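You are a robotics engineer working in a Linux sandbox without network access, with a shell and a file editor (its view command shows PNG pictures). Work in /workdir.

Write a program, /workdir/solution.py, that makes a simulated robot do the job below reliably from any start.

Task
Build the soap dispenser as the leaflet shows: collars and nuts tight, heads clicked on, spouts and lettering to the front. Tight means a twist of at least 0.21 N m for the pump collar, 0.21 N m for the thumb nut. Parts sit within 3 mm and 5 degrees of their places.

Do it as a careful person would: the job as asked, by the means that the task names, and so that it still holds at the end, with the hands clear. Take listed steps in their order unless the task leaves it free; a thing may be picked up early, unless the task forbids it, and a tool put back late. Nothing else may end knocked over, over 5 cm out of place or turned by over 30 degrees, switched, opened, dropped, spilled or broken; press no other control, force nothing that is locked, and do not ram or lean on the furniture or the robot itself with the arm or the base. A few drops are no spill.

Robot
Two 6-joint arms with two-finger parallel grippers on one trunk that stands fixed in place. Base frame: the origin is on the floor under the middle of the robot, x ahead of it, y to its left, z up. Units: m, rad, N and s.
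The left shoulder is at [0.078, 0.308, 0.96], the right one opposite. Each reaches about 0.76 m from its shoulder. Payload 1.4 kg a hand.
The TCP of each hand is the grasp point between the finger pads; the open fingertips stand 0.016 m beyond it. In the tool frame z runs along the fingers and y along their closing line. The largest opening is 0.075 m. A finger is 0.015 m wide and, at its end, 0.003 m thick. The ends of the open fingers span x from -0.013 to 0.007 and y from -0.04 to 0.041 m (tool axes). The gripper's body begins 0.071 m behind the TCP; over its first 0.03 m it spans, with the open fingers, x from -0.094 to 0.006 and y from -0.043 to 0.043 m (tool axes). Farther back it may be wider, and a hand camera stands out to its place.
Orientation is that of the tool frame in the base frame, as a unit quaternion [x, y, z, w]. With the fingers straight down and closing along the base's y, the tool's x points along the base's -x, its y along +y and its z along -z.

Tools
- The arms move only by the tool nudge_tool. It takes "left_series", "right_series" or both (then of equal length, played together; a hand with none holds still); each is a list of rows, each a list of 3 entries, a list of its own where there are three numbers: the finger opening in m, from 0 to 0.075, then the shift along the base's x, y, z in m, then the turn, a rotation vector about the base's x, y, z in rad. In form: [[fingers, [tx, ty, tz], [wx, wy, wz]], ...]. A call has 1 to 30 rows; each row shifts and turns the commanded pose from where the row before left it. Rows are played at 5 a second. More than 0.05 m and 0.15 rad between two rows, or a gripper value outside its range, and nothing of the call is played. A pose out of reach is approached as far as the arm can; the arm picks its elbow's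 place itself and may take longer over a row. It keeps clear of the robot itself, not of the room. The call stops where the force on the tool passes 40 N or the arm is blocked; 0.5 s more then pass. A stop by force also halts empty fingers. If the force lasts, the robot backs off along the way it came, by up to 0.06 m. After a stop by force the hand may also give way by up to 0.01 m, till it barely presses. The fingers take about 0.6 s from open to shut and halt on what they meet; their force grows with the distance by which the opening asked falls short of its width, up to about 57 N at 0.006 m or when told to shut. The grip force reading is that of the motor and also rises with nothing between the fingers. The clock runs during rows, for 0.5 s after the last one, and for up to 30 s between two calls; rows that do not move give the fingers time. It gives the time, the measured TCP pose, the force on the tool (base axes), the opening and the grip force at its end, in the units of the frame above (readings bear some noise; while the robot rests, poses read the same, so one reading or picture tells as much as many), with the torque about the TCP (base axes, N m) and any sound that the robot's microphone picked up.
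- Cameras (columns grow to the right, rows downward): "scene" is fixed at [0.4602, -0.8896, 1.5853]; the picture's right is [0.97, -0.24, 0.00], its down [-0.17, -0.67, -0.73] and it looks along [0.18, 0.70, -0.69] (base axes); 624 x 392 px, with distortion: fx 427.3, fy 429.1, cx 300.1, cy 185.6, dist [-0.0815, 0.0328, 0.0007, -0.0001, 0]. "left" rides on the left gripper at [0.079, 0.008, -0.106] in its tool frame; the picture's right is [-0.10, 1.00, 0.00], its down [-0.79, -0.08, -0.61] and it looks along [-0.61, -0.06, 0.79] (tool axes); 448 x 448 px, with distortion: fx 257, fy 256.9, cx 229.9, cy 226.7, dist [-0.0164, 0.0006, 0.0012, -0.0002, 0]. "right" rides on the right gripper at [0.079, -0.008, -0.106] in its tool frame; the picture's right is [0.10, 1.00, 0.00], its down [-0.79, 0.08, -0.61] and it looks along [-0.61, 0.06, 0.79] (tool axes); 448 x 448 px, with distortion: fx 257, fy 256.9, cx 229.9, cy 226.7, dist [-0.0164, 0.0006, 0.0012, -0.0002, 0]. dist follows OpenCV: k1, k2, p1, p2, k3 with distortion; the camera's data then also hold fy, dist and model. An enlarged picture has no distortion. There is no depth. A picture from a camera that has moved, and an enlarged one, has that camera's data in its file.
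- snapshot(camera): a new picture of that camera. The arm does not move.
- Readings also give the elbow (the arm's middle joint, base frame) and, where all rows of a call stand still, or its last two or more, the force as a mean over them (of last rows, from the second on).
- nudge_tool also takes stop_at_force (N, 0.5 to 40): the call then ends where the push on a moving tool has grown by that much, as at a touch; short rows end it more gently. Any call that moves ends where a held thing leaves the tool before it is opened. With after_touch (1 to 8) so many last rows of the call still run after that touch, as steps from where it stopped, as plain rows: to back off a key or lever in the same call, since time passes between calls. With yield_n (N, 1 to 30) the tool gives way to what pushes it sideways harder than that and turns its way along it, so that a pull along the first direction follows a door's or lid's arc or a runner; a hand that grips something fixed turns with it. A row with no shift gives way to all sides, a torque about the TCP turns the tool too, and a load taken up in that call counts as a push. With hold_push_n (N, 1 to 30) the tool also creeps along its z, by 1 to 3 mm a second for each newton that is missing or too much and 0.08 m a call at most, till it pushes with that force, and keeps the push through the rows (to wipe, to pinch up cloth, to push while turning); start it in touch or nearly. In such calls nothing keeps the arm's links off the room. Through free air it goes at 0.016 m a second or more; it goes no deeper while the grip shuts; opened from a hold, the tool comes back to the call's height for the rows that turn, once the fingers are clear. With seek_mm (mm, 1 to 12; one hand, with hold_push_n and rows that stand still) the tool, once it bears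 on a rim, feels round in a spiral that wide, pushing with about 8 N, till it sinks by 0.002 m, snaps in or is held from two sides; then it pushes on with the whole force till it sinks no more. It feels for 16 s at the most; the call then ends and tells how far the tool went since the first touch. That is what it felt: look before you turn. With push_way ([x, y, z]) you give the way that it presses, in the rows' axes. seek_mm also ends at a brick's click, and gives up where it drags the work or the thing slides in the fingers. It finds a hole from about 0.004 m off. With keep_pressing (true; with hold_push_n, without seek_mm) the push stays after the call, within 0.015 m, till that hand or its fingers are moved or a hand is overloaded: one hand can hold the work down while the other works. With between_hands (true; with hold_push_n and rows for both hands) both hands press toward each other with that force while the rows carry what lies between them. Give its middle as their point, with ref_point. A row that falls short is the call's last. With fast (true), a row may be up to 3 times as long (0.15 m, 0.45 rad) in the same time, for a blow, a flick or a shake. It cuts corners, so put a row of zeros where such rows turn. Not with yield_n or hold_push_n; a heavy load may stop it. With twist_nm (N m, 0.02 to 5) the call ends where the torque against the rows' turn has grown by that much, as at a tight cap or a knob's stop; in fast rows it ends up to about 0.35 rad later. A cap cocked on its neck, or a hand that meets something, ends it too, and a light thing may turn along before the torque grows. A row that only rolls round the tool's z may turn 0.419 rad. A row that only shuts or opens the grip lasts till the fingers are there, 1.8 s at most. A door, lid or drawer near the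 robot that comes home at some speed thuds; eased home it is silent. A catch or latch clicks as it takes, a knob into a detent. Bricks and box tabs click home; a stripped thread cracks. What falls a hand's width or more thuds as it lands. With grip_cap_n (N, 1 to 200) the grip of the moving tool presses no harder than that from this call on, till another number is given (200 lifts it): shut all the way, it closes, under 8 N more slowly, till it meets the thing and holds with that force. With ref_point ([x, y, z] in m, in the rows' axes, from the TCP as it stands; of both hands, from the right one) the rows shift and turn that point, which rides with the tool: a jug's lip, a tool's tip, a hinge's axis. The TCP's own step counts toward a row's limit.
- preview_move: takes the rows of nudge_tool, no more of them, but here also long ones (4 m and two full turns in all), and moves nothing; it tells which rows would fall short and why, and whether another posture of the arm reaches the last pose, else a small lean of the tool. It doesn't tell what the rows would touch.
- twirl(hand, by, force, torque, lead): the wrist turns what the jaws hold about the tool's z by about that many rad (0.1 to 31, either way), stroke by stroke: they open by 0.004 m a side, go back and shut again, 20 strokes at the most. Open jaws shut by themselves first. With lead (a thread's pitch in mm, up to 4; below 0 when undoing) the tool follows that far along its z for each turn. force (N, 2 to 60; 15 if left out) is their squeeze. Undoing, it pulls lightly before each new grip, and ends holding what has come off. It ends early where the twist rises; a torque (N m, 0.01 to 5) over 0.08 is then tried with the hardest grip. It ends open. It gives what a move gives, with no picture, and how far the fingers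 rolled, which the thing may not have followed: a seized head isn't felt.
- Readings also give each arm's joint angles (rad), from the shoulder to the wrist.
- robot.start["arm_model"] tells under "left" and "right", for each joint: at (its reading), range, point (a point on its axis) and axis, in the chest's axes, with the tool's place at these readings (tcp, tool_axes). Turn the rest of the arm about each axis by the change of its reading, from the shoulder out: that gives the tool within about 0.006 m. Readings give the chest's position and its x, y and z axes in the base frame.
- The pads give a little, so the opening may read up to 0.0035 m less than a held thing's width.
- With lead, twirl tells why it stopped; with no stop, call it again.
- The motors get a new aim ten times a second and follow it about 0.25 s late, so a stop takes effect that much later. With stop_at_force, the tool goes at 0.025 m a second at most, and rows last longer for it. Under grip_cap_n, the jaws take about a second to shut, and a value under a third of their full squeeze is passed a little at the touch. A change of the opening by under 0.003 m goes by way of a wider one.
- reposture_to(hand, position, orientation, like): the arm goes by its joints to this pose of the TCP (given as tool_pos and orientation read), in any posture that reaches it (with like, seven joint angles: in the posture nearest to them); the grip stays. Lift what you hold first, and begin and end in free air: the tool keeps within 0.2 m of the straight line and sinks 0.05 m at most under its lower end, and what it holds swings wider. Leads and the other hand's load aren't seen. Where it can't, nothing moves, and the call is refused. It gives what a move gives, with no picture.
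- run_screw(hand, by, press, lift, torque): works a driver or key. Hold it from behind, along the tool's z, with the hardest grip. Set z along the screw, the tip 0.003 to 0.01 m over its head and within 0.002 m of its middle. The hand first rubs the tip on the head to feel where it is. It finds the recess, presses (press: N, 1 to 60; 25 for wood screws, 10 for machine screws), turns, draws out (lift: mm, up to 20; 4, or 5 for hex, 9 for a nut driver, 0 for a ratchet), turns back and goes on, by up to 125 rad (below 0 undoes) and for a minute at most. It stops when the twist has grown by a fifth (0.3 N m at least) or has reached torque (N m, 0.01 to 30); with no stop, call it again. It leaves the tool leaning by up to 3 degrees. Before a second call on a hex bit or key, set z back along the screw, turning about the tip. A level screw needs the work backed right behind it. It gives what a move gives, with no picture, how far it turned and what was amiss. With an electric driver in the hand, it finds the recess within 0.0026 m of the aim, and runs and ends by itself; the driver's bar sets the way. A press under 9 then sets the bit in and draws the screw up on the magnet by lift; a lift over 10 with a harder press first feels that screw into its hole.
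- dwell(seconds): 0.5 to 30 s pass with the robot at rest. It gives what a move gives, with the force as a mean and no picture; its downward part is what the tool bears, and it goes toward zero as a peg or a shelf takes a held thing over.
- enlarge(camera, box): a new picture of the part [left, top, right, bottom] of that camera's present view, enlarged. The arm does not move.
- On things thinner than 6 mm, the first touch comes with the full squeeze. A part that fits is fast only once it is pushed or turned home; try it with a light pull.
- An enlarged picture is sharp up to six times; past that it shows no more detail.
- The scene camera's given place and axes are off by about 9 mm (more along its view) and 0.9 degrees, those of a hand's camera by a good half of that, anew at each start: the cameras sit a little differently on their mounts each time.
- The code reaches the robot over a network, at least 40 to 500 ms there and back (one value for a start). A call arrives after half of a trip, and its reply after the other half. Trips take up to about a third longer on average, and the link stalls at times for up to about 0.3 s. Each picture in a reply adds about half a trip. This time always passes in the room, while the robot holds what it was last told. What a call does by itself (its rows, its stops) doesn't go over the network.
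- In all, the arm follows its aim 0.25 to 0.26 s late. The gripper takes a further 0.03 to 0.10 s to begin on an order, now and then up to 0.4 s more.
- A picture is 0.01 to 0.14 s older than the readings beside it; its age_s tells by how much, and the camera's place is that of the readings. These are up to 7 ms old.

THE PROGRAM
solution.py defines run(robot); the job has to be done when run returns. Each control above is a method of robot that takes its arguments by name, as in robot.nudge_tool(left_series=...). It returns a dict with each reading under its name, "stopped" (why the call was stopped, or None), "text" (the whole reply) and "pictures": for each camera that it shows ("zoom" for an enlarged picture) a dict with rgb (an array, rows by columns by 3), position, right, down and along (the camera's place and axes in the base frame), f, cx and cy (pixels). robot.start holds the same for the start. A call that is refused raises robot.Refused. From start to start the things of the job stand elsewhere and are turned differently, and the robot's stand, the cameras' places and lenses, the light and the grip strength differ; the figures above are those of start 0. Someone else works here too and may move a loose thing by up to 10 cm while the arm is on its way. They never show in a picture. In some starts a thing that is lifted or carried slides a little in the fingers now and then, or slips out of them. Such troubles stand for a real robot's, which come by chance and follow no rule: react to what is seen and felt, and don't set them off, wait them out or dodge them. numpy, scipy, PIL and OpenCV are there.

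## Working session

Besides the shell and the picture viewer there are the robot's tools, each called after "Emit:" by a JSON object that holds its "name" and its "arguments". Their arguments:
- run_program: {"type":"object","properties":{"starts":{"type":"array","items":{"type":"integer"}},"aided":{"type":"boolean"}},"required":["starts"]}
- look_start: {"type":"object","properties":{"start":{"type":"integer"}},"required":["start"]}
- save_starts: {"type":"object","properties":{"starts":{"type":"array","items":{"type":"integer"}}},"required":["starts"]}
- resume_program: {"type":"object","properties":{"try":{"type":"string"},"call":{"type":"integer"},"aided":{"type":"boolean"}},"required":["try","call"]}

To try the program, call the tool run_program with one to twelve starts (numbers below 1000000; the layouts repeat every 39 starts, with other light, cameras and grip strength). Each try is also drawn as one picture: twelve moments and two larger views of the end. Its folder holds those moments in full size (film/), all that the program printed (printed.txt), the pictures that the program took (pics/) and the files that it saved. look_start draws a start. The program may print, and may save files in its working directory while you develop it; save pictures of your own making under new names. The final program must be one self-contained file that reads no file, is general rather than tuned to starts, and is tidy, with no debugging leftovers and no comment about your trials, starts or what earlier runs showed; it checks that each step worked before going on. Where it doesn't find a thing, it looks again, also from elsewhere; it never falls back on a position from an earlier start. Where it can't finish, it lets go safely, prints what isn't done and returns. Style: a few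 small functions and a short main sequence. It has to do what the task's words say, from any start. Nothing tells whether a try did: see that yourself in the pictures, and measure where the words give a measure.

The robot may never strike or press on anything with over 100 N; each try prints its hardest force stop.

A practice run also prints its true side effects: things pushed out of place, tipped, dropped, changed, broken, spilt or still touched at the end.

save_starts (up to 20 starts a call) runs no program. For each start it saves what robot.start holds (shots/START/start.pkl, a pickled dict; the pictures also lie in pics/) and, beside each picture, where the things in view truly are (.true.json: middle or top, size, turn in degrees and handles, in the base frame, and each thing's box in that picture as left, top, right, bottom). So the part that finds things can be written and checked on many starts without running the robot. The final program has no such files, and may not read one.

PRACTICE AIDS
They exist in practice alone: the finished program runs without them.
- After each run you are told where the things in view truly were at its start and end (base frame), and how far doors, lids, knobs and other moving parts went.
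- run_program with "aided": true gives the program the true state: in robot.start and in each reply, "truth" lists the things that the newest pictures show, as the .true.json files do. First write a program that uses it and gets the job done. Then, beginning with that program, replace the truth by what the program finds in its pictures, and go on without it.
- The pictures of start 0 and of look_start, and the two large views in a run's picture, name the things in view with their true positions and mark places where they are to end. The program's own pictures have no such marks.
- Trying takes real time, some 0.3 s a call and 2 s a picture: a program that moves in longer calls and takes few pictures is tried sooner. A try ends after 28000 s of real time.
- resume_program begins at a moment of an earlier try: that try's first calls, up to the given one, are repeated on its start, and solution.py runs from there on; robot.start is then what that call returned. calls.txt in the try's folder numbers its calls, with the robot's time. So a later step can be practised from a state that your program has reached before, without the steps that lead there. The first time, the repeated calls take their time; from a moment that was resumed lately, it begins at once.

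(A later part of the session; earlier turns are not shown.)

```bash
cd /workdir; cat src/c_see.py src/e_cell.py
```

```text
# ---------------------------------------------------------------- fitting models to pictures

# hue and its tolerance in degrees, least and most saturation
COLOURS = {'green': (135, 35, .25, 1), 'purple': (268, 32, .2, 1), 'orange': (28, 13, .62, 1),
           'gold': (50, 20, .4, 1), 'blue': (208, 22, .22, 1), 'grey': (0, 180, 0, .24), 'black': (0, 180, 0, .5)}
GOOD_FIT, GOOD_FIND = .17, .2


def camera_pose(picture):
    T = shift(picture['position'])
    T[:3, :3] = Rotation.from_matrix(np.c_[picture['right'], picture['down'], picture['along']]).as_matrix()
    return T


class View:
    """An undistorted picture, its edges, and the screens (shape, pose, margin) that stand in the way."""

    def __init__(self, picture, balance=1):
        self.focus, self.centre = picture['f'], np.array([picture['cx'], picture['cy']])
        self.size, self.screens, self.masks = np.array(picture['rgb'].shape[1::-1]), [], {}
        self.smooth = cv2.GaussianBlur((picture['rgb'] * balance).astype(np.float32), (0, 0), 1)
        light = self.smooth.mean(2, keepdims=True)
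        layers = np.concatenate([light, 1.5 * (self.smooth - light)], 2)
        gx, gy = cv2.Sobel(layers, -1, 1, 0) / 8, cv2.Sobel(layers, -1, 0, 1) / 8
        xx, xy, yy = (gx * gx).sum(2), (gx * gy).sum(2), (gy * gy).sum(2)
        floor = 3 * np.sqrt(np.median(xx + yy)) + .024 * cv2.GaussianBlur(light, (0, 0), 4) + .05
        self.tensor = np.stack([xx, xy, yy, floor], 2).astype(np.float32)

    def pixels(self, points):
        return points[..., :2] / points[..., 2:] * self.focus + self.centre

    def rays(self, pixels):
        return np.c_[(pixels - self.centre) / self.focus, np.ones(len(pixels))]

    def mask(self, colour):
        if colour not in self.masks:
            hue, saturation, value = cv2.split(cv2.cvtColor(self.smooth / 255, cv2.COLOR_RGB2HSV))
            middle, tolerance, least, most = COLOURS[colour]
            lit = value < .5 * np.percentile(value, 75) if colour == 'black' else value > .06
            self.masks[colour] = (lit & (abs((hue - middle + 180) % 360 - 180) <= tolerance)
                                  & (saturation >= least) & (saturation <= most))
        return self.masks[colour]

    def inside(self, pixels):
        return ((pixels > 3) & (pixels < self.size - 4)).all(-1)

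    def sample(self, layer, pixels):
        u, v = np.moveaxis(np.clip(np.round(pixels), 0, self.size - 1).astype(int), -1, 0)
        return layer[v, u]

    def screened(self, points, own=None):
        """Which points, given in the camera's frame, lie behind a screen."""
        hidden = np.zeros(len(points), bool)
        for shape, pose, margin in self.screens:
            if shape is not own:
                hidden |= shape.hides(apply(inv(pose), points), inv(pose)[:3, 3], margin)
        return hidden

    def shadow(self, *screens):
        """The pixels that these screens cover."""
        layer = np.zeros(self.size[::-1], np.uint8)
        for shape, pose, _ in screens:
            for ids, _, _ in shape.solids:
                seen = apply(pose, shape.points[ids])
                if seen[:, Z].min() > .01:
                    cv2.fillConvexPoly(layer, cv2.convexHull(self.pixels(seen).astype(np.int32)), 1)
        return cv2.dilate(layer, np.ones((7, 7))) > 0

    def tint(self, shape, T):
        """The share of a shape's visible inside that has its colour."""
        core = apply(T, shape.core)
        core = core[self.inside(self.pixels(core)) & ~self.screened(core, shape)]
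        return self.sample(self.mask(shape.colour), self.pixels(core)).mean() if shape.colour and len(core) else 1.

    def blurred(self, sigma):
        other = copy.copy(self)
        other.tensor = cv2.GaussianBlur(self.tensor, (0, 0), sigma)
        return other

    def edges(self, pixels, normals):
        """The strength of an edge across these normals, raw and on a scale from 0 to 1."""
        xx, xy, yy, floor = np.moveaxis(
            cv2.remap(self.tensor, pixels.astype(np.float32), None, cv2.INTER_LINEAR), -1, 0)
        a, b = normals.astype(np.float32).T[..., None]
        across = np.maximum(xx * a * a + 2 * xy * a * b + yy * b * b, 0)
        strength = np.maximum(np.sqrt(across) - 1.5 * np.sqrt(np.maximum(xx + yy - across, 0)), 0)
        return strength, (strength / (strength + floor + 1e-3)) ** 2


class Outline:
    """Evenly spaced points on the edges of a shape that can be seen in a view."""

    def __init__(self, view, shape, T, step=4., screened=True):
        seen = apply(T, shape.points)
        flat = view.pixels(np.c_[seen[:, :2], np.maximum(seen[:, 2], .005)])
        pairs = [shape.creases]
        for ids, _, outlined in shape.solids:
            if outlined:
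                hull = ids[cv2.convexHull(flat[ids].astype(np.float32), returnPoints=False)[:, 0]]
                pairs.append(np.c_[hull, np.roll(hull, -1)])
        pairs = np.concatenate(pairs)
        pairs = pairs[(seen[pairs, 2] > .02).all(1)]
        lengths = np.linalg.norm(flat[pairs[:, 1]] - flat[pairs[:, 0]], axis=1).clip(0, 2000)
        marks = np.arange(step / 2, lengths.sum(), step)
        which = np.searchsorted(np.cumsum(lengths), marks)
        self.view, self.pairs = view, pairs[which]
        self.shares = 1 - (np.cumsum(lengths)[which] - marks) / lengths[which]
        self.bind(shape)
        if screened:
            self.keep(view.inside(view.pixels(apply(T, self.points))))
            self.keep(~view.screened(apply(T, self.points), shape))
        self.keep(~shape.hides(self.points, inv(T)[:3, 3], -.15 * MM))

    def thinned(self, count, weights=None):
        """Keeps so many points, the more densely the greater their weights."""
        total = np.cumsum(np.ones(len(self.points)) if weights is None else weights)
        self.keep(np.unique(np.searchsorted(total, (np.arange(count) + .5) / count * total[-1])) if len(total) else [])
        return self

    def leverage(self, T, cov):
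        """Shares by which the points count if each direction of doubt is to count alike."""
        _, normals, motion = self.project(T)
        slope = np.einsum('ni,nij->nj', normals, motion)
        shares = (slope @ np.linalg.inv(slope.T @ slope + len(slope) / 10 * np.linalg.inv(cov)) * slope).sum(1)
        shares = np.minimum(shares / shares.mean(), 6) + .3
        return shares / shares.sum()

    def bind(self, shape):
        start, end = shape.points[self.pairs.T]
        self.points, self.tangents = start + self.shares[:, None] * (end - start), unit(end - start)

    def keep(self, chosen):
        for name in 'pairs', 'shares', 'points', 'tangents':
            setattr(self, name, getattr(self, name)[chosen])

    def project(self, T):
        """Pixels and edge normals of the points, and how the pixels move with the pose."""
        seen = apply(T, self.points)
        slope = np.concatenate([np.tile(np.eye(2), (len(seen), 1, 1)), -seen[:, :2, None] / seen[:, 2:, None]], 2)
        slope = slope * (self.view.focus / seen[:, 2:, None]) @ T[:3, :3]
        along = unit(np.einsum('nij,nj->ni', slope, self.tangents))
        motion = np.concatenate([slope, np.cross(self.points[:, None], slope)], 2)
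        return self.view.pixels(seen), along[:, ::-1] * [1, -1], motion

    def match(self, T, sigma):
        """For each point the offset of the best edge nearby, its worth, and the offset's slope in the pose."""
        pixels, normals, motion = self.project(T)
        steps = np.arange(-np.ceil(3 * sigma) - 1, np.ceil(3 * sigma) + 2)
        strength, worth = self.view.edges(pixels[:, None] + steps[:, None] * normals[:, None], normals)
        a, b, c = strength[:, :-2], strength[:, 1:-1], strength[:, 2:]
        offsets = steps[1:-1] + np.clip((a - c) / np.minimum(a - 2 * b + c, -1e-6) / 2, -.5, .5)
        worth = np.where((b >= a) & (b > c), worth[:, 1:-1] * np.exp(-(offsets / sigma) ** 2 / 2), 0)
        best = np.arange(len(pixels)), worth.argmax(1)
        return offsets[best], worth[best], np.einsum('ni,nij->nj', normals, motion)


def ball_grid(radii, limit):
    """Integer points inside an ellipsoid, or None if there are too many."""
    grid = np.zeros((1, 0))
    for k, radius in enumerate(radii):
        ticks = np.arange(-int(radius), int(radius) + 1)
        grid = np.c_[np.repeat(grid, len(ticks), 0), np.tile(ticks, len(grid))]
        grid = grid[((grid / radii[:k + 1]) ** 2).sum(1) <= 1]
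        if len(grid) > limit:
            return None
    return grid


def peaks(scores, places, apart, count):
    """Indices of the best scores whose places lie apart."""
    scores, found = scores.copy(), []
    while len(found) < count and len(scores) and scores.max() > -1:
        found.append(scores.argmax())
        scores[np.linalg.norm(places - places[found[-1]], axis=1) < apart] = -1
    return found


def guesses(view, shape, T, cov, count):
    """Searches the doubt about a pose; gives the likeliest poses and the coarseness in pixels."""
    outline = Outline(view, shape, T)
    if len(outline.points) < 12:
        return [], 0
    pixels, normals, motion = outline.thinned(140, outline.leverage(T, cov)).project(T)
    root = np.linalg.cholesky(cov)
    _, sizes, ways = np.linalg.svd(np.einsum('ni,nij->nj', normals, motion) @ root / len(pixels) ** .5, False)
    step = 2.2
    while (grid := ball_grid(3.2 * sizes / step + 1e-6, 9000)) is None:
        step *= 1.2
    sigmas = grid * step / (sizes + 1e-6)
    moves = sigmas @ ways @ root.T
    spots = pixels[:, None] + (motion @ moves.T).transpose(0, 2, 1)
    scores = view.blurred(step / 2).edges(spots, normals)[1].mean(0) * np.exp(-(sigmas ** 2).sum(1) / 80)
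    return [T @ exp6(moves[i]) for i in peaks(scores, grid, 2.3, count)], step


class Fit:
    """A pose refined on the edges in a view, from a guess and against an expectation."""

    def __init__(self, view, shape, guess, expected, cov, sigma):
        self.pose, self.score, self.count, self.tint, self.surprise = guess, 0, 0, 0, 0
        prior = np.linalg.inv(cov)
        for stage in np.geomspace(max(sigma, 1.2), 1.2, 4):
            outline = Outline(view, shape, self.pose)
            if len(outline.points) < 12:
                return
            for last in 0, 0, 1:
                offsets, worth, slope = outline.match(self.pose, stage)
                self.weight, self.pull = (slope.T * worth / stage ** 2 @ term for term in (slope, offsets))
                off = log6(inv(expected) @ self.pose)
                if not last or stage > 1.3:
                    self.pose = self.pose @ exp6(np.linalg.solve(self.weight + prior, self.pull - prior @ off))
        self.score, self.count, self.surprise = worth @ outline.leverage(self.pose, cov), len(worth), off @ prior @ off
        self.tint = view.tint(shape, self.pose)
        self.temper(outline.points)

    def temper(self, points, flaw=.2 * MM):
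        """Limits the trust in the fit by what a small flaw of the model would do to it."""
        middle, eye = points.mean(0), inv(self.pose)[:3, 3]
        ratio = flaw / np.linalg.norm(points.std(0))
        floor = np.diag([flaw ** 2 / 2] * 3 + [ratio ** 2] * 3)
        floor[:3, :3] += np.outer(middle - eye, middle - eye) * ratio ** 2
        carry = adjoint(shift(middle))
        damp = np.linalg.inv(np.eye(6) + self.weight @ carry @ floor @ carry.T)
        self.weight, self.pull = damp @ self.weight, damp @ self.pull

    def merit(self):
        return self.score * (.4 + .6 * self.tint) * np.exp(-self.surprise / 120)


def best_fit(view, shape, expected, cov, count=3):
    cov = cov + np.diag(doubt(.2, .2, .1, .1) ** 2)
    poses, step = guesses(view, shape, expected, cov, count)
    return max((Fit(view, shape, pose, expected, cov, 1.2 * step) for pose in poses), key=Fit.merit, default=None)


def pinned(view, shape, T, cov, pixels):
    """The doubt about a pose that is left once its place in the picture is known to so many pixels."""
    motion = Outline(view, shape, T, screened=False).project(T)[2].mean(0) / pixels
    return np.linalg.inv(np.linalg.inv(cov + np.diag(doubt(.2, .2, .1, .1) ** 2)) + motion.T @ motion)


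def halo(view, shape, T):
    """Points, in the shape's frame, that are seen just outside of it."""
    points = shape.points[cv2.convexHull(view.pixels(apply(T, shape.points)).astype(np.float32), returnPoints=False)[:, 0]]
    points = np.r_[points, points[:1]]
    along = np.r_[0, np.cumsum(np.linalg.norm(np.diff(points, axis=0), axis=1))]
    ring = np.transpose([np.interp(np.linspace(0, along[-1], 32), along, axis) for axis in points.T])
    sight = unit(ring - inv(T)[:3, 3])
    outward = unit(np.cross(np.gradient(ring, axis=0), sight))
    outward *= np.sign((outward * (ring - ring.mean(0))).sum())
    return ring + outward * (.012 * along[-1] + 3 * T[Z, 3] / view.focus)


def coloured_share(view, colour, pixels):
    clear = view.inside(pixels) & ~view.sample(view.blind, pixels)
    return (view.sample(view.mask(colour), pixels) & clear).sum(-1) / (clear.sum(-1) + 1e-9), clear.mean(-1)


def sightings(view, shape, to_camera, poses, spacing):
    """Scores poses in the room, all turned alike, by colour and by edges blurred to the spacing in pixels."""
    seen = lambda points, places: view.pixels(apply(to_camera, points @ poses[0, :3, :3].T + places[:, None]))
    scores, places = np.zeros(len(poses)), poses[:, :3, 3]
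    pixels = seen(shape.core, places)
    tint, in_view = coloured_share(view, shape.colour, pixels)
    tiles = np.where((tint > .55) & (in_view > .45), pixels.mean(1) // (32 * spacing) @ [1, 100], np.nan)
    for tile in np.unique(tiles[tiles == tiles]):
        ids = np.flatnonzero(tiles == tile)
        ids = ids[np.argsort(-tint[ids])[:400]]
        T = to_camera @ poses[ids[0]]
        outline = Outline(view, shape, T, 2 * spacing, screened=False).thinned(90)
        if len(outline.points) > 5:
            pixels = seen(outline.points, places[ids])
            worth = view.edges(pixels.swapaxes(0, 1), outline.project(T)[1])[1].T
            clear = view.inside(pixels) & ~view.sample(view.blind, pixels)
            spill = coloured_share(view, shape.colour, seen(halo(view, shape, T), places[ids]))[0]
            scores[ids] = ((worth * clear).sum(1) / (.6 * clear.sum(1) + .4 * clear.shape[1])
                           * tint[ids] ** 2 * (1 - spill / 2) ** 3)
    return scores


# ---------------------------------------------------------------- the work place and how it is looked at

NESTED, ADRIFT = doubt(1.5, .4, 2, 2), doubt(60, .4, .3, 8)


def apparent_radius(view, arm, shape):
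    """About how many pixels a shape on the table reaches from its middle."""
    return view.focus / (arm.camera.pose()[Z, 3] - TABLE) * np.linalg.norm(np.ptp(shape.points, axis=0)) / 2.4


class Cell:
    """The arms, the things, and what the cameras tell about them."""

    def __init__(self, robot):
        self.belief = belief = Belief()
        self.left, self.right = self.arms = [Arm(robot, belief, name) for name in ('left', 'right')]
        self.mats = [Thing(belief, 'left mat', left_mat_shape(True)), Thing(belief, 'right mat', right_mat_shape())]
        self.room, self.shelf = room_shape(), Shape().box((-100, 130), (-420, 420), (840, 895))
        self.bracket = Thing(belief, 'bracket', bracket_shape())
        self.plates = [Thing(belief, colour + ' plate', plate_shape(colour)) for colour in ROWS]
        self.refills = [Thing(belief, colour + ' refill', refill_shape(colour)) for colour in ROWS]
        self.inserts, self.collars, self.heads, self.nuts = (
            [Thing(belief, f'{name} {k + 1}', shape()) for k in range(count)] for name, shape, count in (
                ('insert', insert_shape, 3), ('collar', collar_shape, 3), ('head', head_shape, 3),
                ('nut', nut_shape, 2)))
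        self.bar = Thing(belief, 'lock bar', bar_shape())

    def other(self, arm):
        return self.arms[arm is self.left]

    def known(self, *but):
        return [thing for thing in self.belief.members
                if getattr(thing, 'shape', None) and thing.local is not None and thing not in but]

    def floor(self, points):
        """Index of the mat under each point, or -1 for the table."""
        index = np.full(len(points), -1)
        for k, mat in enumerate(self.mats):
            if mat.local is not None:
                block = mat.shape.blocks[0]
                index[(abs(apply(inv(mat.pose()), points) - block[:3]) < block[3:6])[:, :2].all(1)] = k
        return index

    def hang_screens(self, view, arm, thing):
        to_camera = inv(arm.camera.pose())
        view.screens = [(other.shape, to_camera @ other.pose(), 0 if other is thing.parent else .6 * MM)
                        for other in self.known(thing)]
        view.screens += [(shape, to_camera @ pose, 4 * MM) for shape, pose in self.other(arm).bodies()]
        view.screens += [(arm.bodies()[-1][0], to_camera @ arm.pose(), 1.5 * MM)]

    def measure(self, view, arm, thing):
        """Fits a thing near where it is believed to be, and learns from the fit if it is good."""
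        self.hang_screens(view, arm, thing)
        fit = best_fit(view, thing.shape, *self.belief.expect(arm.camera, thing))
        good = fit is not None and fit.surprise < 45 and (fit.score > .38 or fit.count >= 25 and fit.merit() > GOOD_FIT)
        if good:
            self.belief.learn(arm.camera, thing, fit.pose, fit.weight, fit.pull)
        return good

    def look(self, arm, *things, at=None, margin=.012):
        """Measures things in one picture that frames them, or the points at; tells which were seen."""
        points = np.concatenate([apply(thing.pose(), thing.shape.points) for thing in things]) if at is None else at
        view = arm.photograph(points, margin)
        return [self.measure(view, arm, thing) for thing in things]

    def measure_fingers(self, arm):
        """Learns from the fingers' outline how the camera sits on the hand."""
        view = arm.photograph(apply(arm.pose(), np.zeros((1, 3))), arm.width / 2 + .024)
        fit = best_fit(view, hand_shape(round(arm.width / MM)), *self.belief.expect(arm.camera, arm), 5)
        good = fit is not None and fit.merit() > .25
        if good:
            self.belief.learn(arm.camera, arm, fit.pose, fit.weight, fit.pull)
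        return good

    def resting_poses(self, view, arm, thing, region, spacing, yaws):
        """Batches of poses, turned alike, in which a thing could rest on pixels of its colour."""
        shape, camera = thing.shape, arm.camera.pose()
        mask = cv2.dilate(view.mask(shape.colour).astype(np.uint8), np.ones((5, 5))) | view.blind
        pixels = np.mgrid[:view.size[0]:spacing, :view.size[1]:spacing].reshape(2, -1).T
        rays = view.rays(pixels[view.sample(mask, pixels) > 0]) @ camera[:3, :3].T
        rays = rays[rays[:, Z] < -.1]
        bulk = shape.blocks[shape.blocks[:, 3:6].prod(1).argmax(), :3]
        for rest in shape.rests:
            on = lambda level: camera[:3, 3] + rays * ((level + apply(rest, bulk)[Z] - camera[Z, 3]) / rays[:, Z])[:, None]
            places = on(TABLE + MAT * ((self.floor(on(TABLE + MAT / 2)) >= 0) | (thing in self.mats)))
            places = places[region(places)]
            for yaw in yaws(rest) if len(places) else ():
                poses = np.tile(turn(Z, yaw) @ rest, (len(places), 1, 1))
                poses[:, :3, 3] = places - poses[0, :3, :3] @ bulk
                yield poses

    def likely_poses(self, view, arm, thing, region, sector, spacing):
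        shape, to_camera = thing.shape, inv(arm.camera.pose())
        step = np.clip(1.5 * spacing / apparent_radius(view, arm, shape), 3 * DEG, 15 * DEG)

        def yaws(rest):
            half = min(sector, np.pi / len(shape.turns)) if rest[Z, Z] ** 2 > .99 else np.pi
            return np.arange(-int(half / step), int(half / step) + 1) * step

        batches, blurred = list(self.resting_poses(view, arm, thing, region, spacing, yaws)), view.blurred(spacing / 2)
        if not batches:
            return []
        poses = np.concatenate(batches)
        scores = np.concatenate([sightings(blurred, shape, to_camera, batch, spacing) for batch in batches])
        best = np.argsort(-scores)[:min(3000, (scores > scores.max() / 3).sum())]
        marks = np.c_[poses[best, :3, 3], poses[best, 2, :3] * .03, poses[best, :2, 2] * .03, poses[best, :2, 0] * .03 / len(shape.turns)]
        return [poses[best[k]] for k in peaks(scores[best], marks, .018, 6)]

    def discover(self, view, arm, thing, region, sector=np.pi, nests=()):
        """Searches a view for a thing that sits in one of its nests, or rests in a region, turned within a sector."""
        thing.parent, thing.local = None, None
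        self.hang_screens(view, arm, thing)
        view.blind = view.shadow(*view.screens[-4:])
        spacing = int(np.clip(apparent_radius(view, arm, thing.shape) / 16, 3, 11))
        for options in lambda: nests, lambda: [(None, T) for T in self.likely_poses(view, arm, thing, region, sector, spacing)]:
            tried = [(*self.try_pose(view, arm, thing, *option, spacing), option) for option in options()]
            merit, fit, (parent, local) = max(tried, key=lambda entry: entry[0], default=(0, None, (None, None)))
            if merit > GOOD_FIND:
                thing.put(parent, local, NESTED if parent else ADRIFT)
                return fit
        thing.parent, thing.local = None, None

    def try_pose(self, view, arm, thing, parent, local, spacing):
        thing.put(parent, local, NESTED if parent else ADRIFT)
        if self.crowded(thing):
            return 0, None
        self.hang_screens(view, arm, thing)
        shape, (expected, cov) = thing.shape, self.belief.expect(arm.camera, thing)
        fit = best_fit(view, shape, expected, cov if parent else pinned(view, shape, expected, cov, spacing), 2)
        if not fit or fit.count < 20:
            return 0, None
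        spill = 0 if parent else coloured_share(view, shape.colour, view.pixels(apply(fit.pose, halo(view, shape, fit.pose))))[0]
        return fit.merit() * fit.tint * (1 - spill / 2) ** 2, fit

    def crowded(self, thing):
        """Whether a thing, as it is believed to lie, would be deep inside another."""
        core = apply(thing.pose(), thing.shape.core)
        return any((other.shape.distance(apply(inv(other.pose()), core)) < 0).mean() > .3
                   for other in self.known(thing, *self.mats))
```

```bash
cd /workdir; cat src/d_arm.py src/f_move.py
```

```text
# ---------------------------------------------------------------- what is believed about poses

class Belief:
    """A Kalman filter over the errors of all its members: arms, cameras and things."""

    def __init__(self):
        self.cov, self.members = np.zeros((0, 0)), []

    def join(self, member, size):
        member.belief, member.slot = self, slice(len(self.cov), len(self.cov) + size)
        self.cov = np.pad(self.cov, (0, size))
        self.members.append(member)

    def fade(self, slot, keep, spread):
        """Scales down what is known of some errors and adds fresh doubt to them."""
        keep = keep * np.ones(len(spread))
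        self.cov[slot] *= keep[:, None]
        self.cov[:, slot] *= keep
        self.cov[slot, slot] += np.diag(np.square(spread))

    def relation(self, viewer, thing):
        """The pose of a thing in the viewer's frame, and how it changes with the errors."""
        pose = thing.pose()
        return inv(viewer.pose()) @ pose, adjoint(inv(pose)) @ (thing.twists() - viewer.twists())

    def expect(self, viewer, thing):
        pose, J = self.relation(viewer, thing)
        return pose, J @ self.cov @ J.T

    def learn(self, viewer, thing, seen, weight, pull=0):
        total = np.zeros(len(self.cov))
        for _ in range(3):
            pose, J = self.relation(viewer, thing)
            gain = self.cov @ J.T @ np.linalg.inv(np.eye(6) + weight @ J @ self.cov @ J.T)
            step = gain @ (weight @ (log6(inv(pose) @ seen) + J @ total) + pull) - total
            total += step
            for member in self.members:
                member.correct(step[member.slot])
        self.cov -= gain @ weight @ J @ self.cov
        self.cov = (self.cov + self.cov.T) / 2


class Thing:
    """Something with a pose in the frame of its parent: the room (None), an arm or another thing."""

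    def __init__(self, belief, name, shape=None):
        self.name, self.shape, self.parent, self.local = name, shape, None, None
        belief.join(self, 6)

    def put(self, parent, local, spread, pivot=None):
        self.parent, self.local = parent, local
        self.belief.fade(self.slot, 0, 0 * spread)
        self.loosen(spread, pivot)

    def loosen(self, spread, pivot=None):
        """Adds doubt, in the parent's axes and about the thing's origin or a pivot."""
        lever = adjoint(np.eye(4) if pivot is None else shift(pivot - self.local[:3, 3]))
        self.belief.cov[self.slot, self.slot] += lever * spread ** 2 @ lever.T

    def outer(self):
        return self.parent.pose() if self.parent else np.eye(4)

    def pose(self):
        return self.outer() @ self.local

    def twists(self):
        J = self.parent.twists() if self.parent else np.zeros((6, len(self.belief.cov)))
        J[:, self.slot] = adjoint(self.outer() @ shift(self.local[:3, 3]))
        return J

    def correct(self, step):
        if self.local is not None:
            self.local = nudged(self.local, step)


# ---------------------------------------------------------------- one arm

FRICTION = np.array([[7.5, 3, 4.5, 12.5, 14, 13.5], [0, 2.5, 2.5, 7, 0, 0]]) * 1e-3     # rad, and rad per N m of load
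STIFFNESS = np.array([80, 80, 80, 10, 10, 10])           # N m per rad
# A joint's error is an offset, a sag under gravity, a backlash and a drift that changes as the arm moves.
ERRORS = np.array([[0] * 6, [0, 1, 3, 7, 7, 0], [-3, -1, 0, 0, -2, -3], [0] * 6]) * 1e-3
ERROR_SPREAD = np.array([[35] * 6, [0, 1, 2, 5, 5, 0], [1.5, 1, 1, 1, 2, 2], [1.5, 1.5, 2, 4, 4, 4]]) * 1e-3


class Arm:
    def __init__(self, robot, belief, name):
        self.robot, self.name, self.side = robot, name, 1 if name == 'left' else -1
        self.base, self.lens = np.array([.06, .3 * self.side, .96]), robot.start['pictures'][name]
        gripper_grey = self.lens['rgb'][370:440, 160:300].mean((0, 1))
        self.balance = gripper_grey.mean() / gripper_grey
        belief.join(self, ERRORS.size)
        belief.fade(self.slot, 0, ERROR_SPREAD.ravel())
        self.errors, self.way, self.sag, self.held = ERRORS.copy(), np.zeros(6), np.zeros(6), None
        self.opening, self.command = WIDEST, self.tool_reading(robot.start)
        self.q = solve_joints(self.base, self.command)
        self.read(robot.start)
        self.mount = inv(self.command) @ camera_pose(self.lens)
        self.camera = Thing(belief, 'camera')
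        self.camera.put(self, self.mount, doubt(4.5, 4.5, .4, .4))

    def tool_reading(self, reply):
        T = shift(reply[self.name + '_tool_pos'])
        T[:3, :3] = Rotation.from_quat(reply[self.name + '_orientation']).as_matrix()
        return T

    def read(self, reply):
        self.width, self.squeeze = reply[self.name + '_gripper_width'], reply[self.name + '_gripper_force']
        self.twist = reply[self.name + '_ft_torque'][Z]
        self.arrive(solve_joints(self.base, self.tool_reading(reply)))

    def arrive(self, q, jolt=0.):
        keep = np.exp(-np.linalg.norm(q - self.q) / .6 - jolt)
        self.q = q
        self.errors[-1] *= keep
        self.belief.fade(slice(self.slot.stop - 6, self.slot.stop), keep, ERROR_SPREAD[-1] * np.sqrt(1 - keep ** 2))

    def causes(self, q):
        return np.array([np.ones(6), gravity_torques(joint_frames(self.base, q)), self.way, np.ones(6)])

    def error(self, q):
        return (self.errors * self.causes(q)).sum(0)

    def dead_band(self, q):
        """How far friction lets each joint trail its command."""
        return FRICTION[0] + FRICTION[1] * abs(gravity_torques(joint_frames(self.base, q)))

    def joints(self):
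        return self.q + self.error(self.q)

    def frames(self):
        return joint_frames(self.base, self.joints())

    def pose(self):
        return self.frames()[-1]

    def bodies(self, margin=0):
        frames, shapes = self.frames(), (*limb_shapes(margin), hand_shape(round(self.width / MM)))
        return list(zip(shapes, frames[[2, 6, 6]]))

    def twists(self):
        J = np.zeros((6, len(self.belief.cov)))
        J[:, self.slot] = np.tile(joint_twists(self.frames(), np.zeros(3)), 4) * self.causes(self.q).ravel()
        return J

    def correct(self, step):
        self.errors += step.reshape(-1, 6)

    def slack(self, T):
        """How far the joints stay from their limits in one or many tool poses."""
        q = solve_joints(self.base, T)
        read = q - self.errors[0]
        return np.minimum(np.minimum(read - LOWEST, HIGHEST - read).min(-1), q[..., 2] - LOWEST[2])

    def send(self, commands, **options):
        """Plays commanded joint angles, one a row."""
        rows, limit = [], np.array([.049, .148]) * (3 if options.get('fast') else 1)
        for q in commands:
            target = joint_frames(self.base, np.clip(q, LOWEST, HIGHEST))[-1]
            step = gap(self.command, target)
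            count = int((np.linalg.norm(step.reshape(2, 3), axis=1) / limit).max()) + 1
            rows += [[self.opening, *(step / count).reshape(2, 3).tolist()]] * count
            self.command = target
        for first in range(0, len(rows), 30):
            reply = self.robot.nudge_tool(**{self.name + '_series': rows[first:first + 30]}, **options)
            self.read(reply)
            if reply['stopped'] or 'out of reach' in reply['text']:
                self.command = self.tool_reading(reply)
                raise Trouble(f'the {self.name} arm was stopped: {reply["stopped"] or "out of reach"}')
        return reply

    def follow(self, path, pace=1., hold=2, lead=0, **options):
        """Moves along true joint angles, leading each joint by its dead band; tells which way each went last."""
        path = np.array([self.q] + [q - self.error(q) for q in path])
        tools = [joint_frames(self.base, q)[-1] for q in path]
        steps = np.linalg.norm(np.reshape(list(map(gap, tools, tools[1:])), (-1, 2, 3)), axis=2)
        along = np.r_[0, np.cumsum((steps / [.04, .125]).max(1) / pace + 1e-6)]
        count = int(along[-1] + 1.6 * min(along[-1], 1)) + 1
        speed = np.minimum(np.minimum(.55 * np.arange(1, count + 1), .15 * np.arange(count, 0, -1) ** 1.6), 1)
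        marks = np.cumsum(speed) / speed.sum() * along[-1]
        commands, anchor, way = [], self.q, np.zeros(6)
        for q in np.transpose([np.interp(marks, along, joint) for joint in path.T]):
            moves = abs(q - anchor) > .003
            way, anchor = np.where(moves, np.sign(q - anchor), way), np.where(moves, q, anchor)
            commands.append(q + self.sag + lead + self.dead_band(q) * way - self.errors[2] * (way - self.way) * abs(way))
        self.way = np.where(way, way, self.way)
        self.send(commands + commands[-1:] * hold, **options)
        return way

    def sweep(self, poses, **options):
        """Moves through tool poses in free air, by the joints."""
        corners = [self.joints(), *solve_joints(self.base, np.array(poses))]
        way = self.follow([q for a, b in zip(corners, corners[1:]) for q in np.linspace(a, b, 7)[1:]], **options)
        lag = solve_joints(self.base, self.command) - self.q - self.dead_band(self.q) * way
        self.sag = np.clip(self.sag + .3 * np.clip(lag - self.sag, -.02, .02) * abs(way), -.02, .02)

    def slide(self, *poses, pace=.4, **options):
        """Moves through tool poses along straight lines."""
        corners = [self.pose(), *poses]
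        line = [between(a, b, share) for a, b in zip(corners, poses) for share in (.25, .5, .75, 1)]
        self.follow(solve_joints(self.base, np.array(line)), pace, **options)

    def miss(self, target, tip, above):
        """How far the tool's point tip is off a target and how the joints change that.

        With a height above the target, the miss is that of the spot where sinking would bring it down.
        """
        frames = self.frames()
        now = frames[-1] @ shift(tip)
        miss, J = gap(now, target @ shift(tip)), joint_twists(frames, now[:3, 3])
        shear = np.eye(6) - np.outer(J[:, 1] / J[Z, 1] * [1, 1, 0, 1, 1, 1] * bool(above), np.eye(6)[Z])
        return shear @ miss + above * np.eye(6)[Z], shear @ J

    def trim(self, target, tip, allowed, above=0, tries=6):
        """Taps the sticky joints until the miss is as small as allowed; tells whether it already was."""
        urge, asked, before = np.zeros(6), np.zeros(6), self.q
        for count in range(tries):
            miss, J = self.miss(target, tip, above)
            if (abs(miss) < allowed).all():
                return count == 0
            step = least_effort(J / allowed[:, None], miss / allowed)
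            stuck = (step * asked > 0) & ((self.q - before) * np.sign(asked) < .4 * abs(asked))
            urge = np.where(stuck, np.minimum(urge + .35, 1), 0)
            tap = np.sign(step) * self.dead_band(self.q) * (1.25 + urge) + np.clip(1.4 * step, -.02, .02)
            asked, before = step, self.q
            self.send(self.q + self.sag + step + np.outer([1, 0, 0], tap * (step != 0)))
            self.way = np.clip(self.way + (self.q - before) * (step != 0) / .0025, -1, 1)
        return False

    def pushing(self, force):
        """How far the commanded joint angles must lead for the fingers to push with a force."""
        frames = self.frames()
        return force @ joint_twists(frames, apply(frames[-1], PINCH))[:3] / STIFFNESS

    def sink(self, depth, force):
        """Lowers the hand by its shoulder alone; tells whether it got so deep without pressing harder than force."""
        height, push = lambda: apply(self.pose(), PINCH)[Z], -2
        floor, self.way[1] = height() - depth, 1
        while height() > floor and push <= force:
            before, lead = height(), self.sag + self.pushing(-max(push, 0) * UP)
            lead[1] += self.dead_band(self.q)[1] + .014 + .004 * min(push, 0)
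            self.send([self.q + lead] * 2)
            push = push + max(1, push / 3) if before - height() < .7 * MM else min(push, max(push - 1, -2))
        return height() <= floor

    def relax(self, opening):
        """Stops bearing on what the fingers hold, then opens them."""
        self.send([self.q + self.sag] * 2)
        self.grip(opening)

    def grip(self, opening, force=200):
        self.opening = float(np.clip(opening, 0, WIDEST))
        self.send([solve_joints(self.base, self.command)], grip_cap_n=force)

    def photograph(self, points=None, margin=.01):
        """An enlarged view of these points of the room, or the whole view."""
        size = len(self.lens['rgb']) - 1
        middle, half = np.full(2, size / 2), size / 2
        if points is not None:
            seen = apply(inv(self.camera.pose()), points)
            depth = np.maximum(seen[:, 2:], .04)
            pixels = np.clip(seen[:, :2] / depth * self.lens['f'] + [self.lens['cx'], self.lens['cy']], 0, size)
            half = np.clip(np.ptp(pixels, axis=0).max() / 2 + margin * self.lens['f'] / depth.mean(), 38, half)
            middle = np.clip((pixels.min(0) + pixels.max(0)) / 2, half, size - half)
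        picture = self.robot.enlarge(camera=self.name, box=np.r_[middle - half, middle + half].tolist())['pictures']['zoom']
        self.arrive(solve_joints(self.base, camera_pose(picture) @ inv(self.mount)), .03)
        return View(picture, self.balance)


def least_effort(J, miss):
    """Joint steps that remove a scaled miss, sparing the big joints and leaving alone all that it can."""
    ease = np.array([1.5, 1.5, 1, 6, 6, 6]) * 1e-3 * max(1, abs(miss).max() / 2)
    solve = lambda free: ease * free * np.linalg.solve(
        (J * ease * free).T @ (J * ease * free) + .1 * np.eye(6), (J * ease * free).T @ miss)
    free = np.ones(6)
    for joint in 2, 0, 1, 5, 3, 4:
        trial = free * (np.arange(6) != joint)
        if abs(miss - J @ solve(trial)).max() < .7:
            free = trial
    return solve(free)


# ---------------------------------------------------------------- moving without touching

def obstacles(cell, *but):
    fixed = [(cell.shelf, np.eye(4))]
    if cell.mats[1].local is not None:
        fixed.append((cell.room, cell.mats[1].pose()))
    return fixed + [(thing.shape, thing.pose()) for thing in cell.known(*but)]


def surroundings(cell, arm):
    return obstacles(cell, arm.held) + cell.other(arm).bodies(45)


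def clearance(balls, poses, bodies, far=.05):
    """For each pose, the least distance from spheres in its frame to these bodies."""
    centres = balls[:, :3] @ poses[:, :3, :3].swapaxes(1, 2) + poses[:, None, :3, 3]
    radii, room = np.tile(balls[:, 3], (len(poses), 1)), np.full(centres.shape[:2], far)
    for shape, pose in bodies:
        local = apply(inv(pose), centres)
        near = (abs(local - shape.middle()) < np.ptp(shape.points, axis=0) / 2 + far + radii[..., None]).all(2)
        room[near] = np.minimum(room[near], shape.distance(local[near]) - radii[near])
    return room.min(1)


def as_balls(points):
    return np.c_[points, np.zeros(len(points))]


def laden_balls(arm):
    load = [as_balls(apply(arm.held.local, arm.held.shape.cloud))] if arm.held else []
    return np.concatenate([hand_balls(arm.width), hand_balls(max(arm.width, arm.opening)), *load])


def raised(arm, T, height):
    """A pose within reach that is like T, but at least so high."""
    outward = unit((T[:3, 3] - arm.base) * [1, 1, 0])
    lift = UP * max(height - T[Z, 3], 0)
    options = np.array([nudged(T, np.r_[lift - .06 * k * outward * DEG * 6, np.cross(outward, UP) * k * 3 * DEG])
                        for k in range(16)])
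    return options[np.minimum(arm.slack(options), .03).argmax()]


def go(cell, arm, target, hold=3):
    """Takes the hand to a pose by the lowest way that keeps clear of everything."""
    here, balls, bodies, ways = arm.pose(), laden_balls(arm), surroundings(cell, arm), []
    for height in 0, .85, .9, .95, 1, 1.05, 1.1:
        ends = [raised(arm, T, height) for T in (here, target)]
        for corners in ([target],) if not height else ([*ends, target], [ends[0], home(arm), ends[1], target]):
            joints = [arm.joints(), *solve_joints(arm.base, np.array(corners))]
            poses = np.array([joint_frames(arm.base, q)[-1] for a, b in zip(joints, joints[1:])
                              for q in np.linspace(a, b, int(abs(b - a).max() / .035) + 2)])
            along = np.r_[0, np.cumsum(np.linalg.norm(np.diff(poses[:, :3, 3], axis=0), axis=1))]
            room = clearance(balls, poses, bodies)
            wanted = np.minimum(np.minimum(room[0] + .2 * along, room[-1] + .2 * (along[-1] - along)), .03)
            ways.append((along[-1] + 60 * max((wanted - room).max() - .002, 0), room.min() - min(room[0], room[-1], 0), corners))
            if ways[-1][0] == along[-1]:
                break
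        if ways[-1][0] == along[-1]:
            break
    _, least, corners = min(ways, key=lambda way: way[0])
    if least < -.002:
        raise Trouble(f'the {arm.name} hand has no free way')
    arm.sweep(corners, hold=hold)


def home(arm):
    return hand_at([.27, .34 * arm.side, 1.07], 0, 15 * DEG)


def take_turn(cell, arm):
    """Sends the other arm home before this one works."""
    other = cell.other(arm)
    if np.linalg.norm(gap(other.pose(), home(other))[:3]) > .06:
        go(cell, other, home(other), hold=0)


def vantage(cell, arm, point, distance, yaw=0., pitch=15., room=.035, drawback=lambda eye: 0):
    """A free pose from which the camera sees a point well, near the given yaw off the arm's line and pitch."""
    line = np.arctan2(*(point - arm.base)[1::-1])
    options = np.array(list(itertools.product(range(-90, 91, 15), range(-16, 57, 8), (8, 16, 24), (1, 1.15, 1.3, 1.6))))
    poses = np.array([hand_at([0, 0, 0], line + a * DEG, b * DEG) for a, b, _, _ in options])
    sight = np.c_[-np.sin(options[:, 2] * DEG), 0 * options[:, 2], np.cos(options[:, 2] * DEG)] * options[:, 3:] * distance
    poses[:, :3, 3] = point - np.einsum('nij,nj->ni', poses[:, :3, :3], sight + arm.mount[:3, 3])
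    costs = (((options - [yaw, pitch, 18, 1]) / [30, 15, 10, .25]) ** 2).sum(1)
    order = np.argsort(costs)
    order = order[arm.slack(poses[order]) > .06][:300]
    order = order[clearance(laden_balls(arm), poses[order], surroundings(cell, arm), room + .001) > room]
    least, best = np.inf, None
    for k in itertools.takewhile(lambda k: costs[k] < least, order):
        cost = costs[k] + drawback(apply(poses[k], arm.mount[:3, 3]))
        if cost < least:
            least, best = cost, poses[k]
    return best


def view_from(cell, arm, point, distance, yaw=0., pitch=15., room=.035):
    take_turn(cell, arm)
    pose = vantage(cell, arm, np.asarray(point), distance, yaw, pitch, room)
    if pose is not None:
        go(cell, arm, pose)
    return pose is not None


# ---------------------------------------------------------------- finding things

def centre(thing):
    return apply(thing.pose(), thing.shape.middle())


def within(point, radius):
    return lambda places: np.linalg.norm((places - point)[:, :2], axis=1) < radius


def on_table(cell):
    def region(places):
        x, y, _ = apply(inv(cell.mats[1].pose()), places).T
        return (x > -.29) & (x < np.where(y > .42, .22, .07)) & (y > -.4) & (y < 1.03)
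    return region


def confirm(cell, arm, thing, **options):
    """Searches again, from near by and enlarged, where a thing was glimpsed, and learns from what is seen."""
    place, size = centre(thing), np.linalg.norm(np.ptp(thing.shape.points, axis=0))
    for yaw in 0, 40:
        if view_from(cell, arm, place, .2 + .55 * size, yaw, 10, .05):
            view = arm.photograph(place[None], .02 + size * .6)
            fit = cell.discover(view, arm, thing, within(place, .03 + size / 4), nests=nests(cell, thing), **options)
            if fit:
                cell.belief.learn(arm.camera, thing, fit.pose, fit.weight, fit.pull)
                return True
    thing.parent, thing.local = None, None
    return False


def comb(cell, things, lookouts, region, distance=.4, **options):
    """Looks at places (arm, point, yaw) one after another until all these things are found."""
    for arm, point, yaw in lookouts:
        if things and view_from(cell, arm, point, distance, yaw, 10):
            view = arm.photograph()
            glimpsed = [thing for thing in things if cell.discover(view, arm, thing, region, **options)]
            things = [thing for thing in things if thing not in glimpsed or not confirm(cell, arm, thing, **options)]
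    if things:
        raise Trouble('cannot find the ' + ', '.join(thing.name for thing in things))


def calibrate(cell, arm, mat):
    """Finds how the camera sits, finds the arm's mat, and learns the joints' errors from several views of it."""
    for opening in .02, .04, .03, .012:
        arm.grip(opening)
        if cell.measure_fingers(arm) and opening > .02:
            break
    arm.opening = WIDEST
    lookouts = [(arm, [x, y * arm.side, TABLE], 0) for y in (.3, .45, .15) for x in (.43, .55, .33)]
    comb(cell, [mat], lookouts, lambda places: places[:, Y] * arm.side > 0, .46, sector=20 * DEG)
    for yaw, pitch, distance in (0, 30, .4), (-60, 15, .38), (-30, -5, .36), (60, 15, .38), (30, 35, .36):
        if view_from(cell, arm, centre(mat) * [1, 1, 0] + UP * TABLE, distance, yaw, pitch, .05):
            cell.look(arm, mat)


def nests(cell, thing):
    """Where a part may sit in the kit's holders: (mat, pose on it)."""
    left, right = cell.mats
    if thing in cell.plates:
        return [(left, shift(.075, y, 0)) for y in (.09, 0, -.09)]
    if thing in cell.inserts:
        return [(right, shift(0, y, .0035)) for y in (.062, 0, -.062)]
    return [(left, shift(0, 0, .008))] if thing is cell.bar else []


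def take_stock(cell, arm, mat, things):
    """Finds the small parts on a mat; gives those that are not there."""
    middle = centre(mat) * [1, 1, 0] + UP * TABLE
    for yaw, ahead in (0, .02), (0, .12), (-35, .06), (35, .06):
        if things and view_from(cell, arm, middle + [ahead, 0, ahead / 2], .3, yaw):
            view = arm.photograph(apply(mat.pose(), mat.shape.points), .02)
            cell.measure(view, arm, mat)
            for thing in list(things):
                region = lambda places: (cell.floor(places) == cell.mats.index(mat)) & (not nests(cell, thing))
                fit = cell.discover(view, arm, thing, region, nests=nests(cell, thing))
                if fit:
                    cell.belief.learn(arm.camera, thing, fit.pose, fit.weight, fit.pull)
                    things.remove(thing)
    return things


def table_lookouts(cell, point):
    """Places from which to search the table, those near a point first."""
    places = apply(cell.mats[1].pose(), [(x, y, 0) for x in (-.17, .03) for y in (-.2, .05, .3, .55, .8)])
    places = sorted(places, key=lambda place: np.linalg.norm(place - point))
    return [(cell.arms[int(place[Y] < -.05)], place, yaw) for yaw in (0, 45, -45) for place in places]


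def survey(cell):
    for arm in cell.arms:
        arm.sweep([home(arm)])
    for arm, mat in zip(cell.arms, cell.mats):
        calibrate(cell, arm, mat)
    cell.mats[0].shape = left_mat_shape()
    missing = take_stock(cell, cell.right, cell.mats[1], cell.inserts + cell.collars + cell.nuts + cell.heads)
    between_mats = (centre(cell.mats[0]) + centre(cell.mats[1])) / 2 * [1, 1, 0] + UP * TABLE
    lookouts = [(cell.right, between_mats, 0), *table_lookouts(cell, between_mats)]
    comb(cell, [cell.bracket], lookouts, on_table(cell), .42)
    for arm in cell.right, cell.left:
        if view_from(cell, arm, centre(cell.bracket), .36, 0, 20):
            cell.look(arm, cell.bracket)
    missing += take_stock(cell, cell.left, cell.mats[0], cell.plates + [cell.bar])
    comb(cell, cell.refills + missing, table_lookouts(cell, centre(cell.mats[0]) + [.1, 0, 0]), on_table(cell), .4)
```

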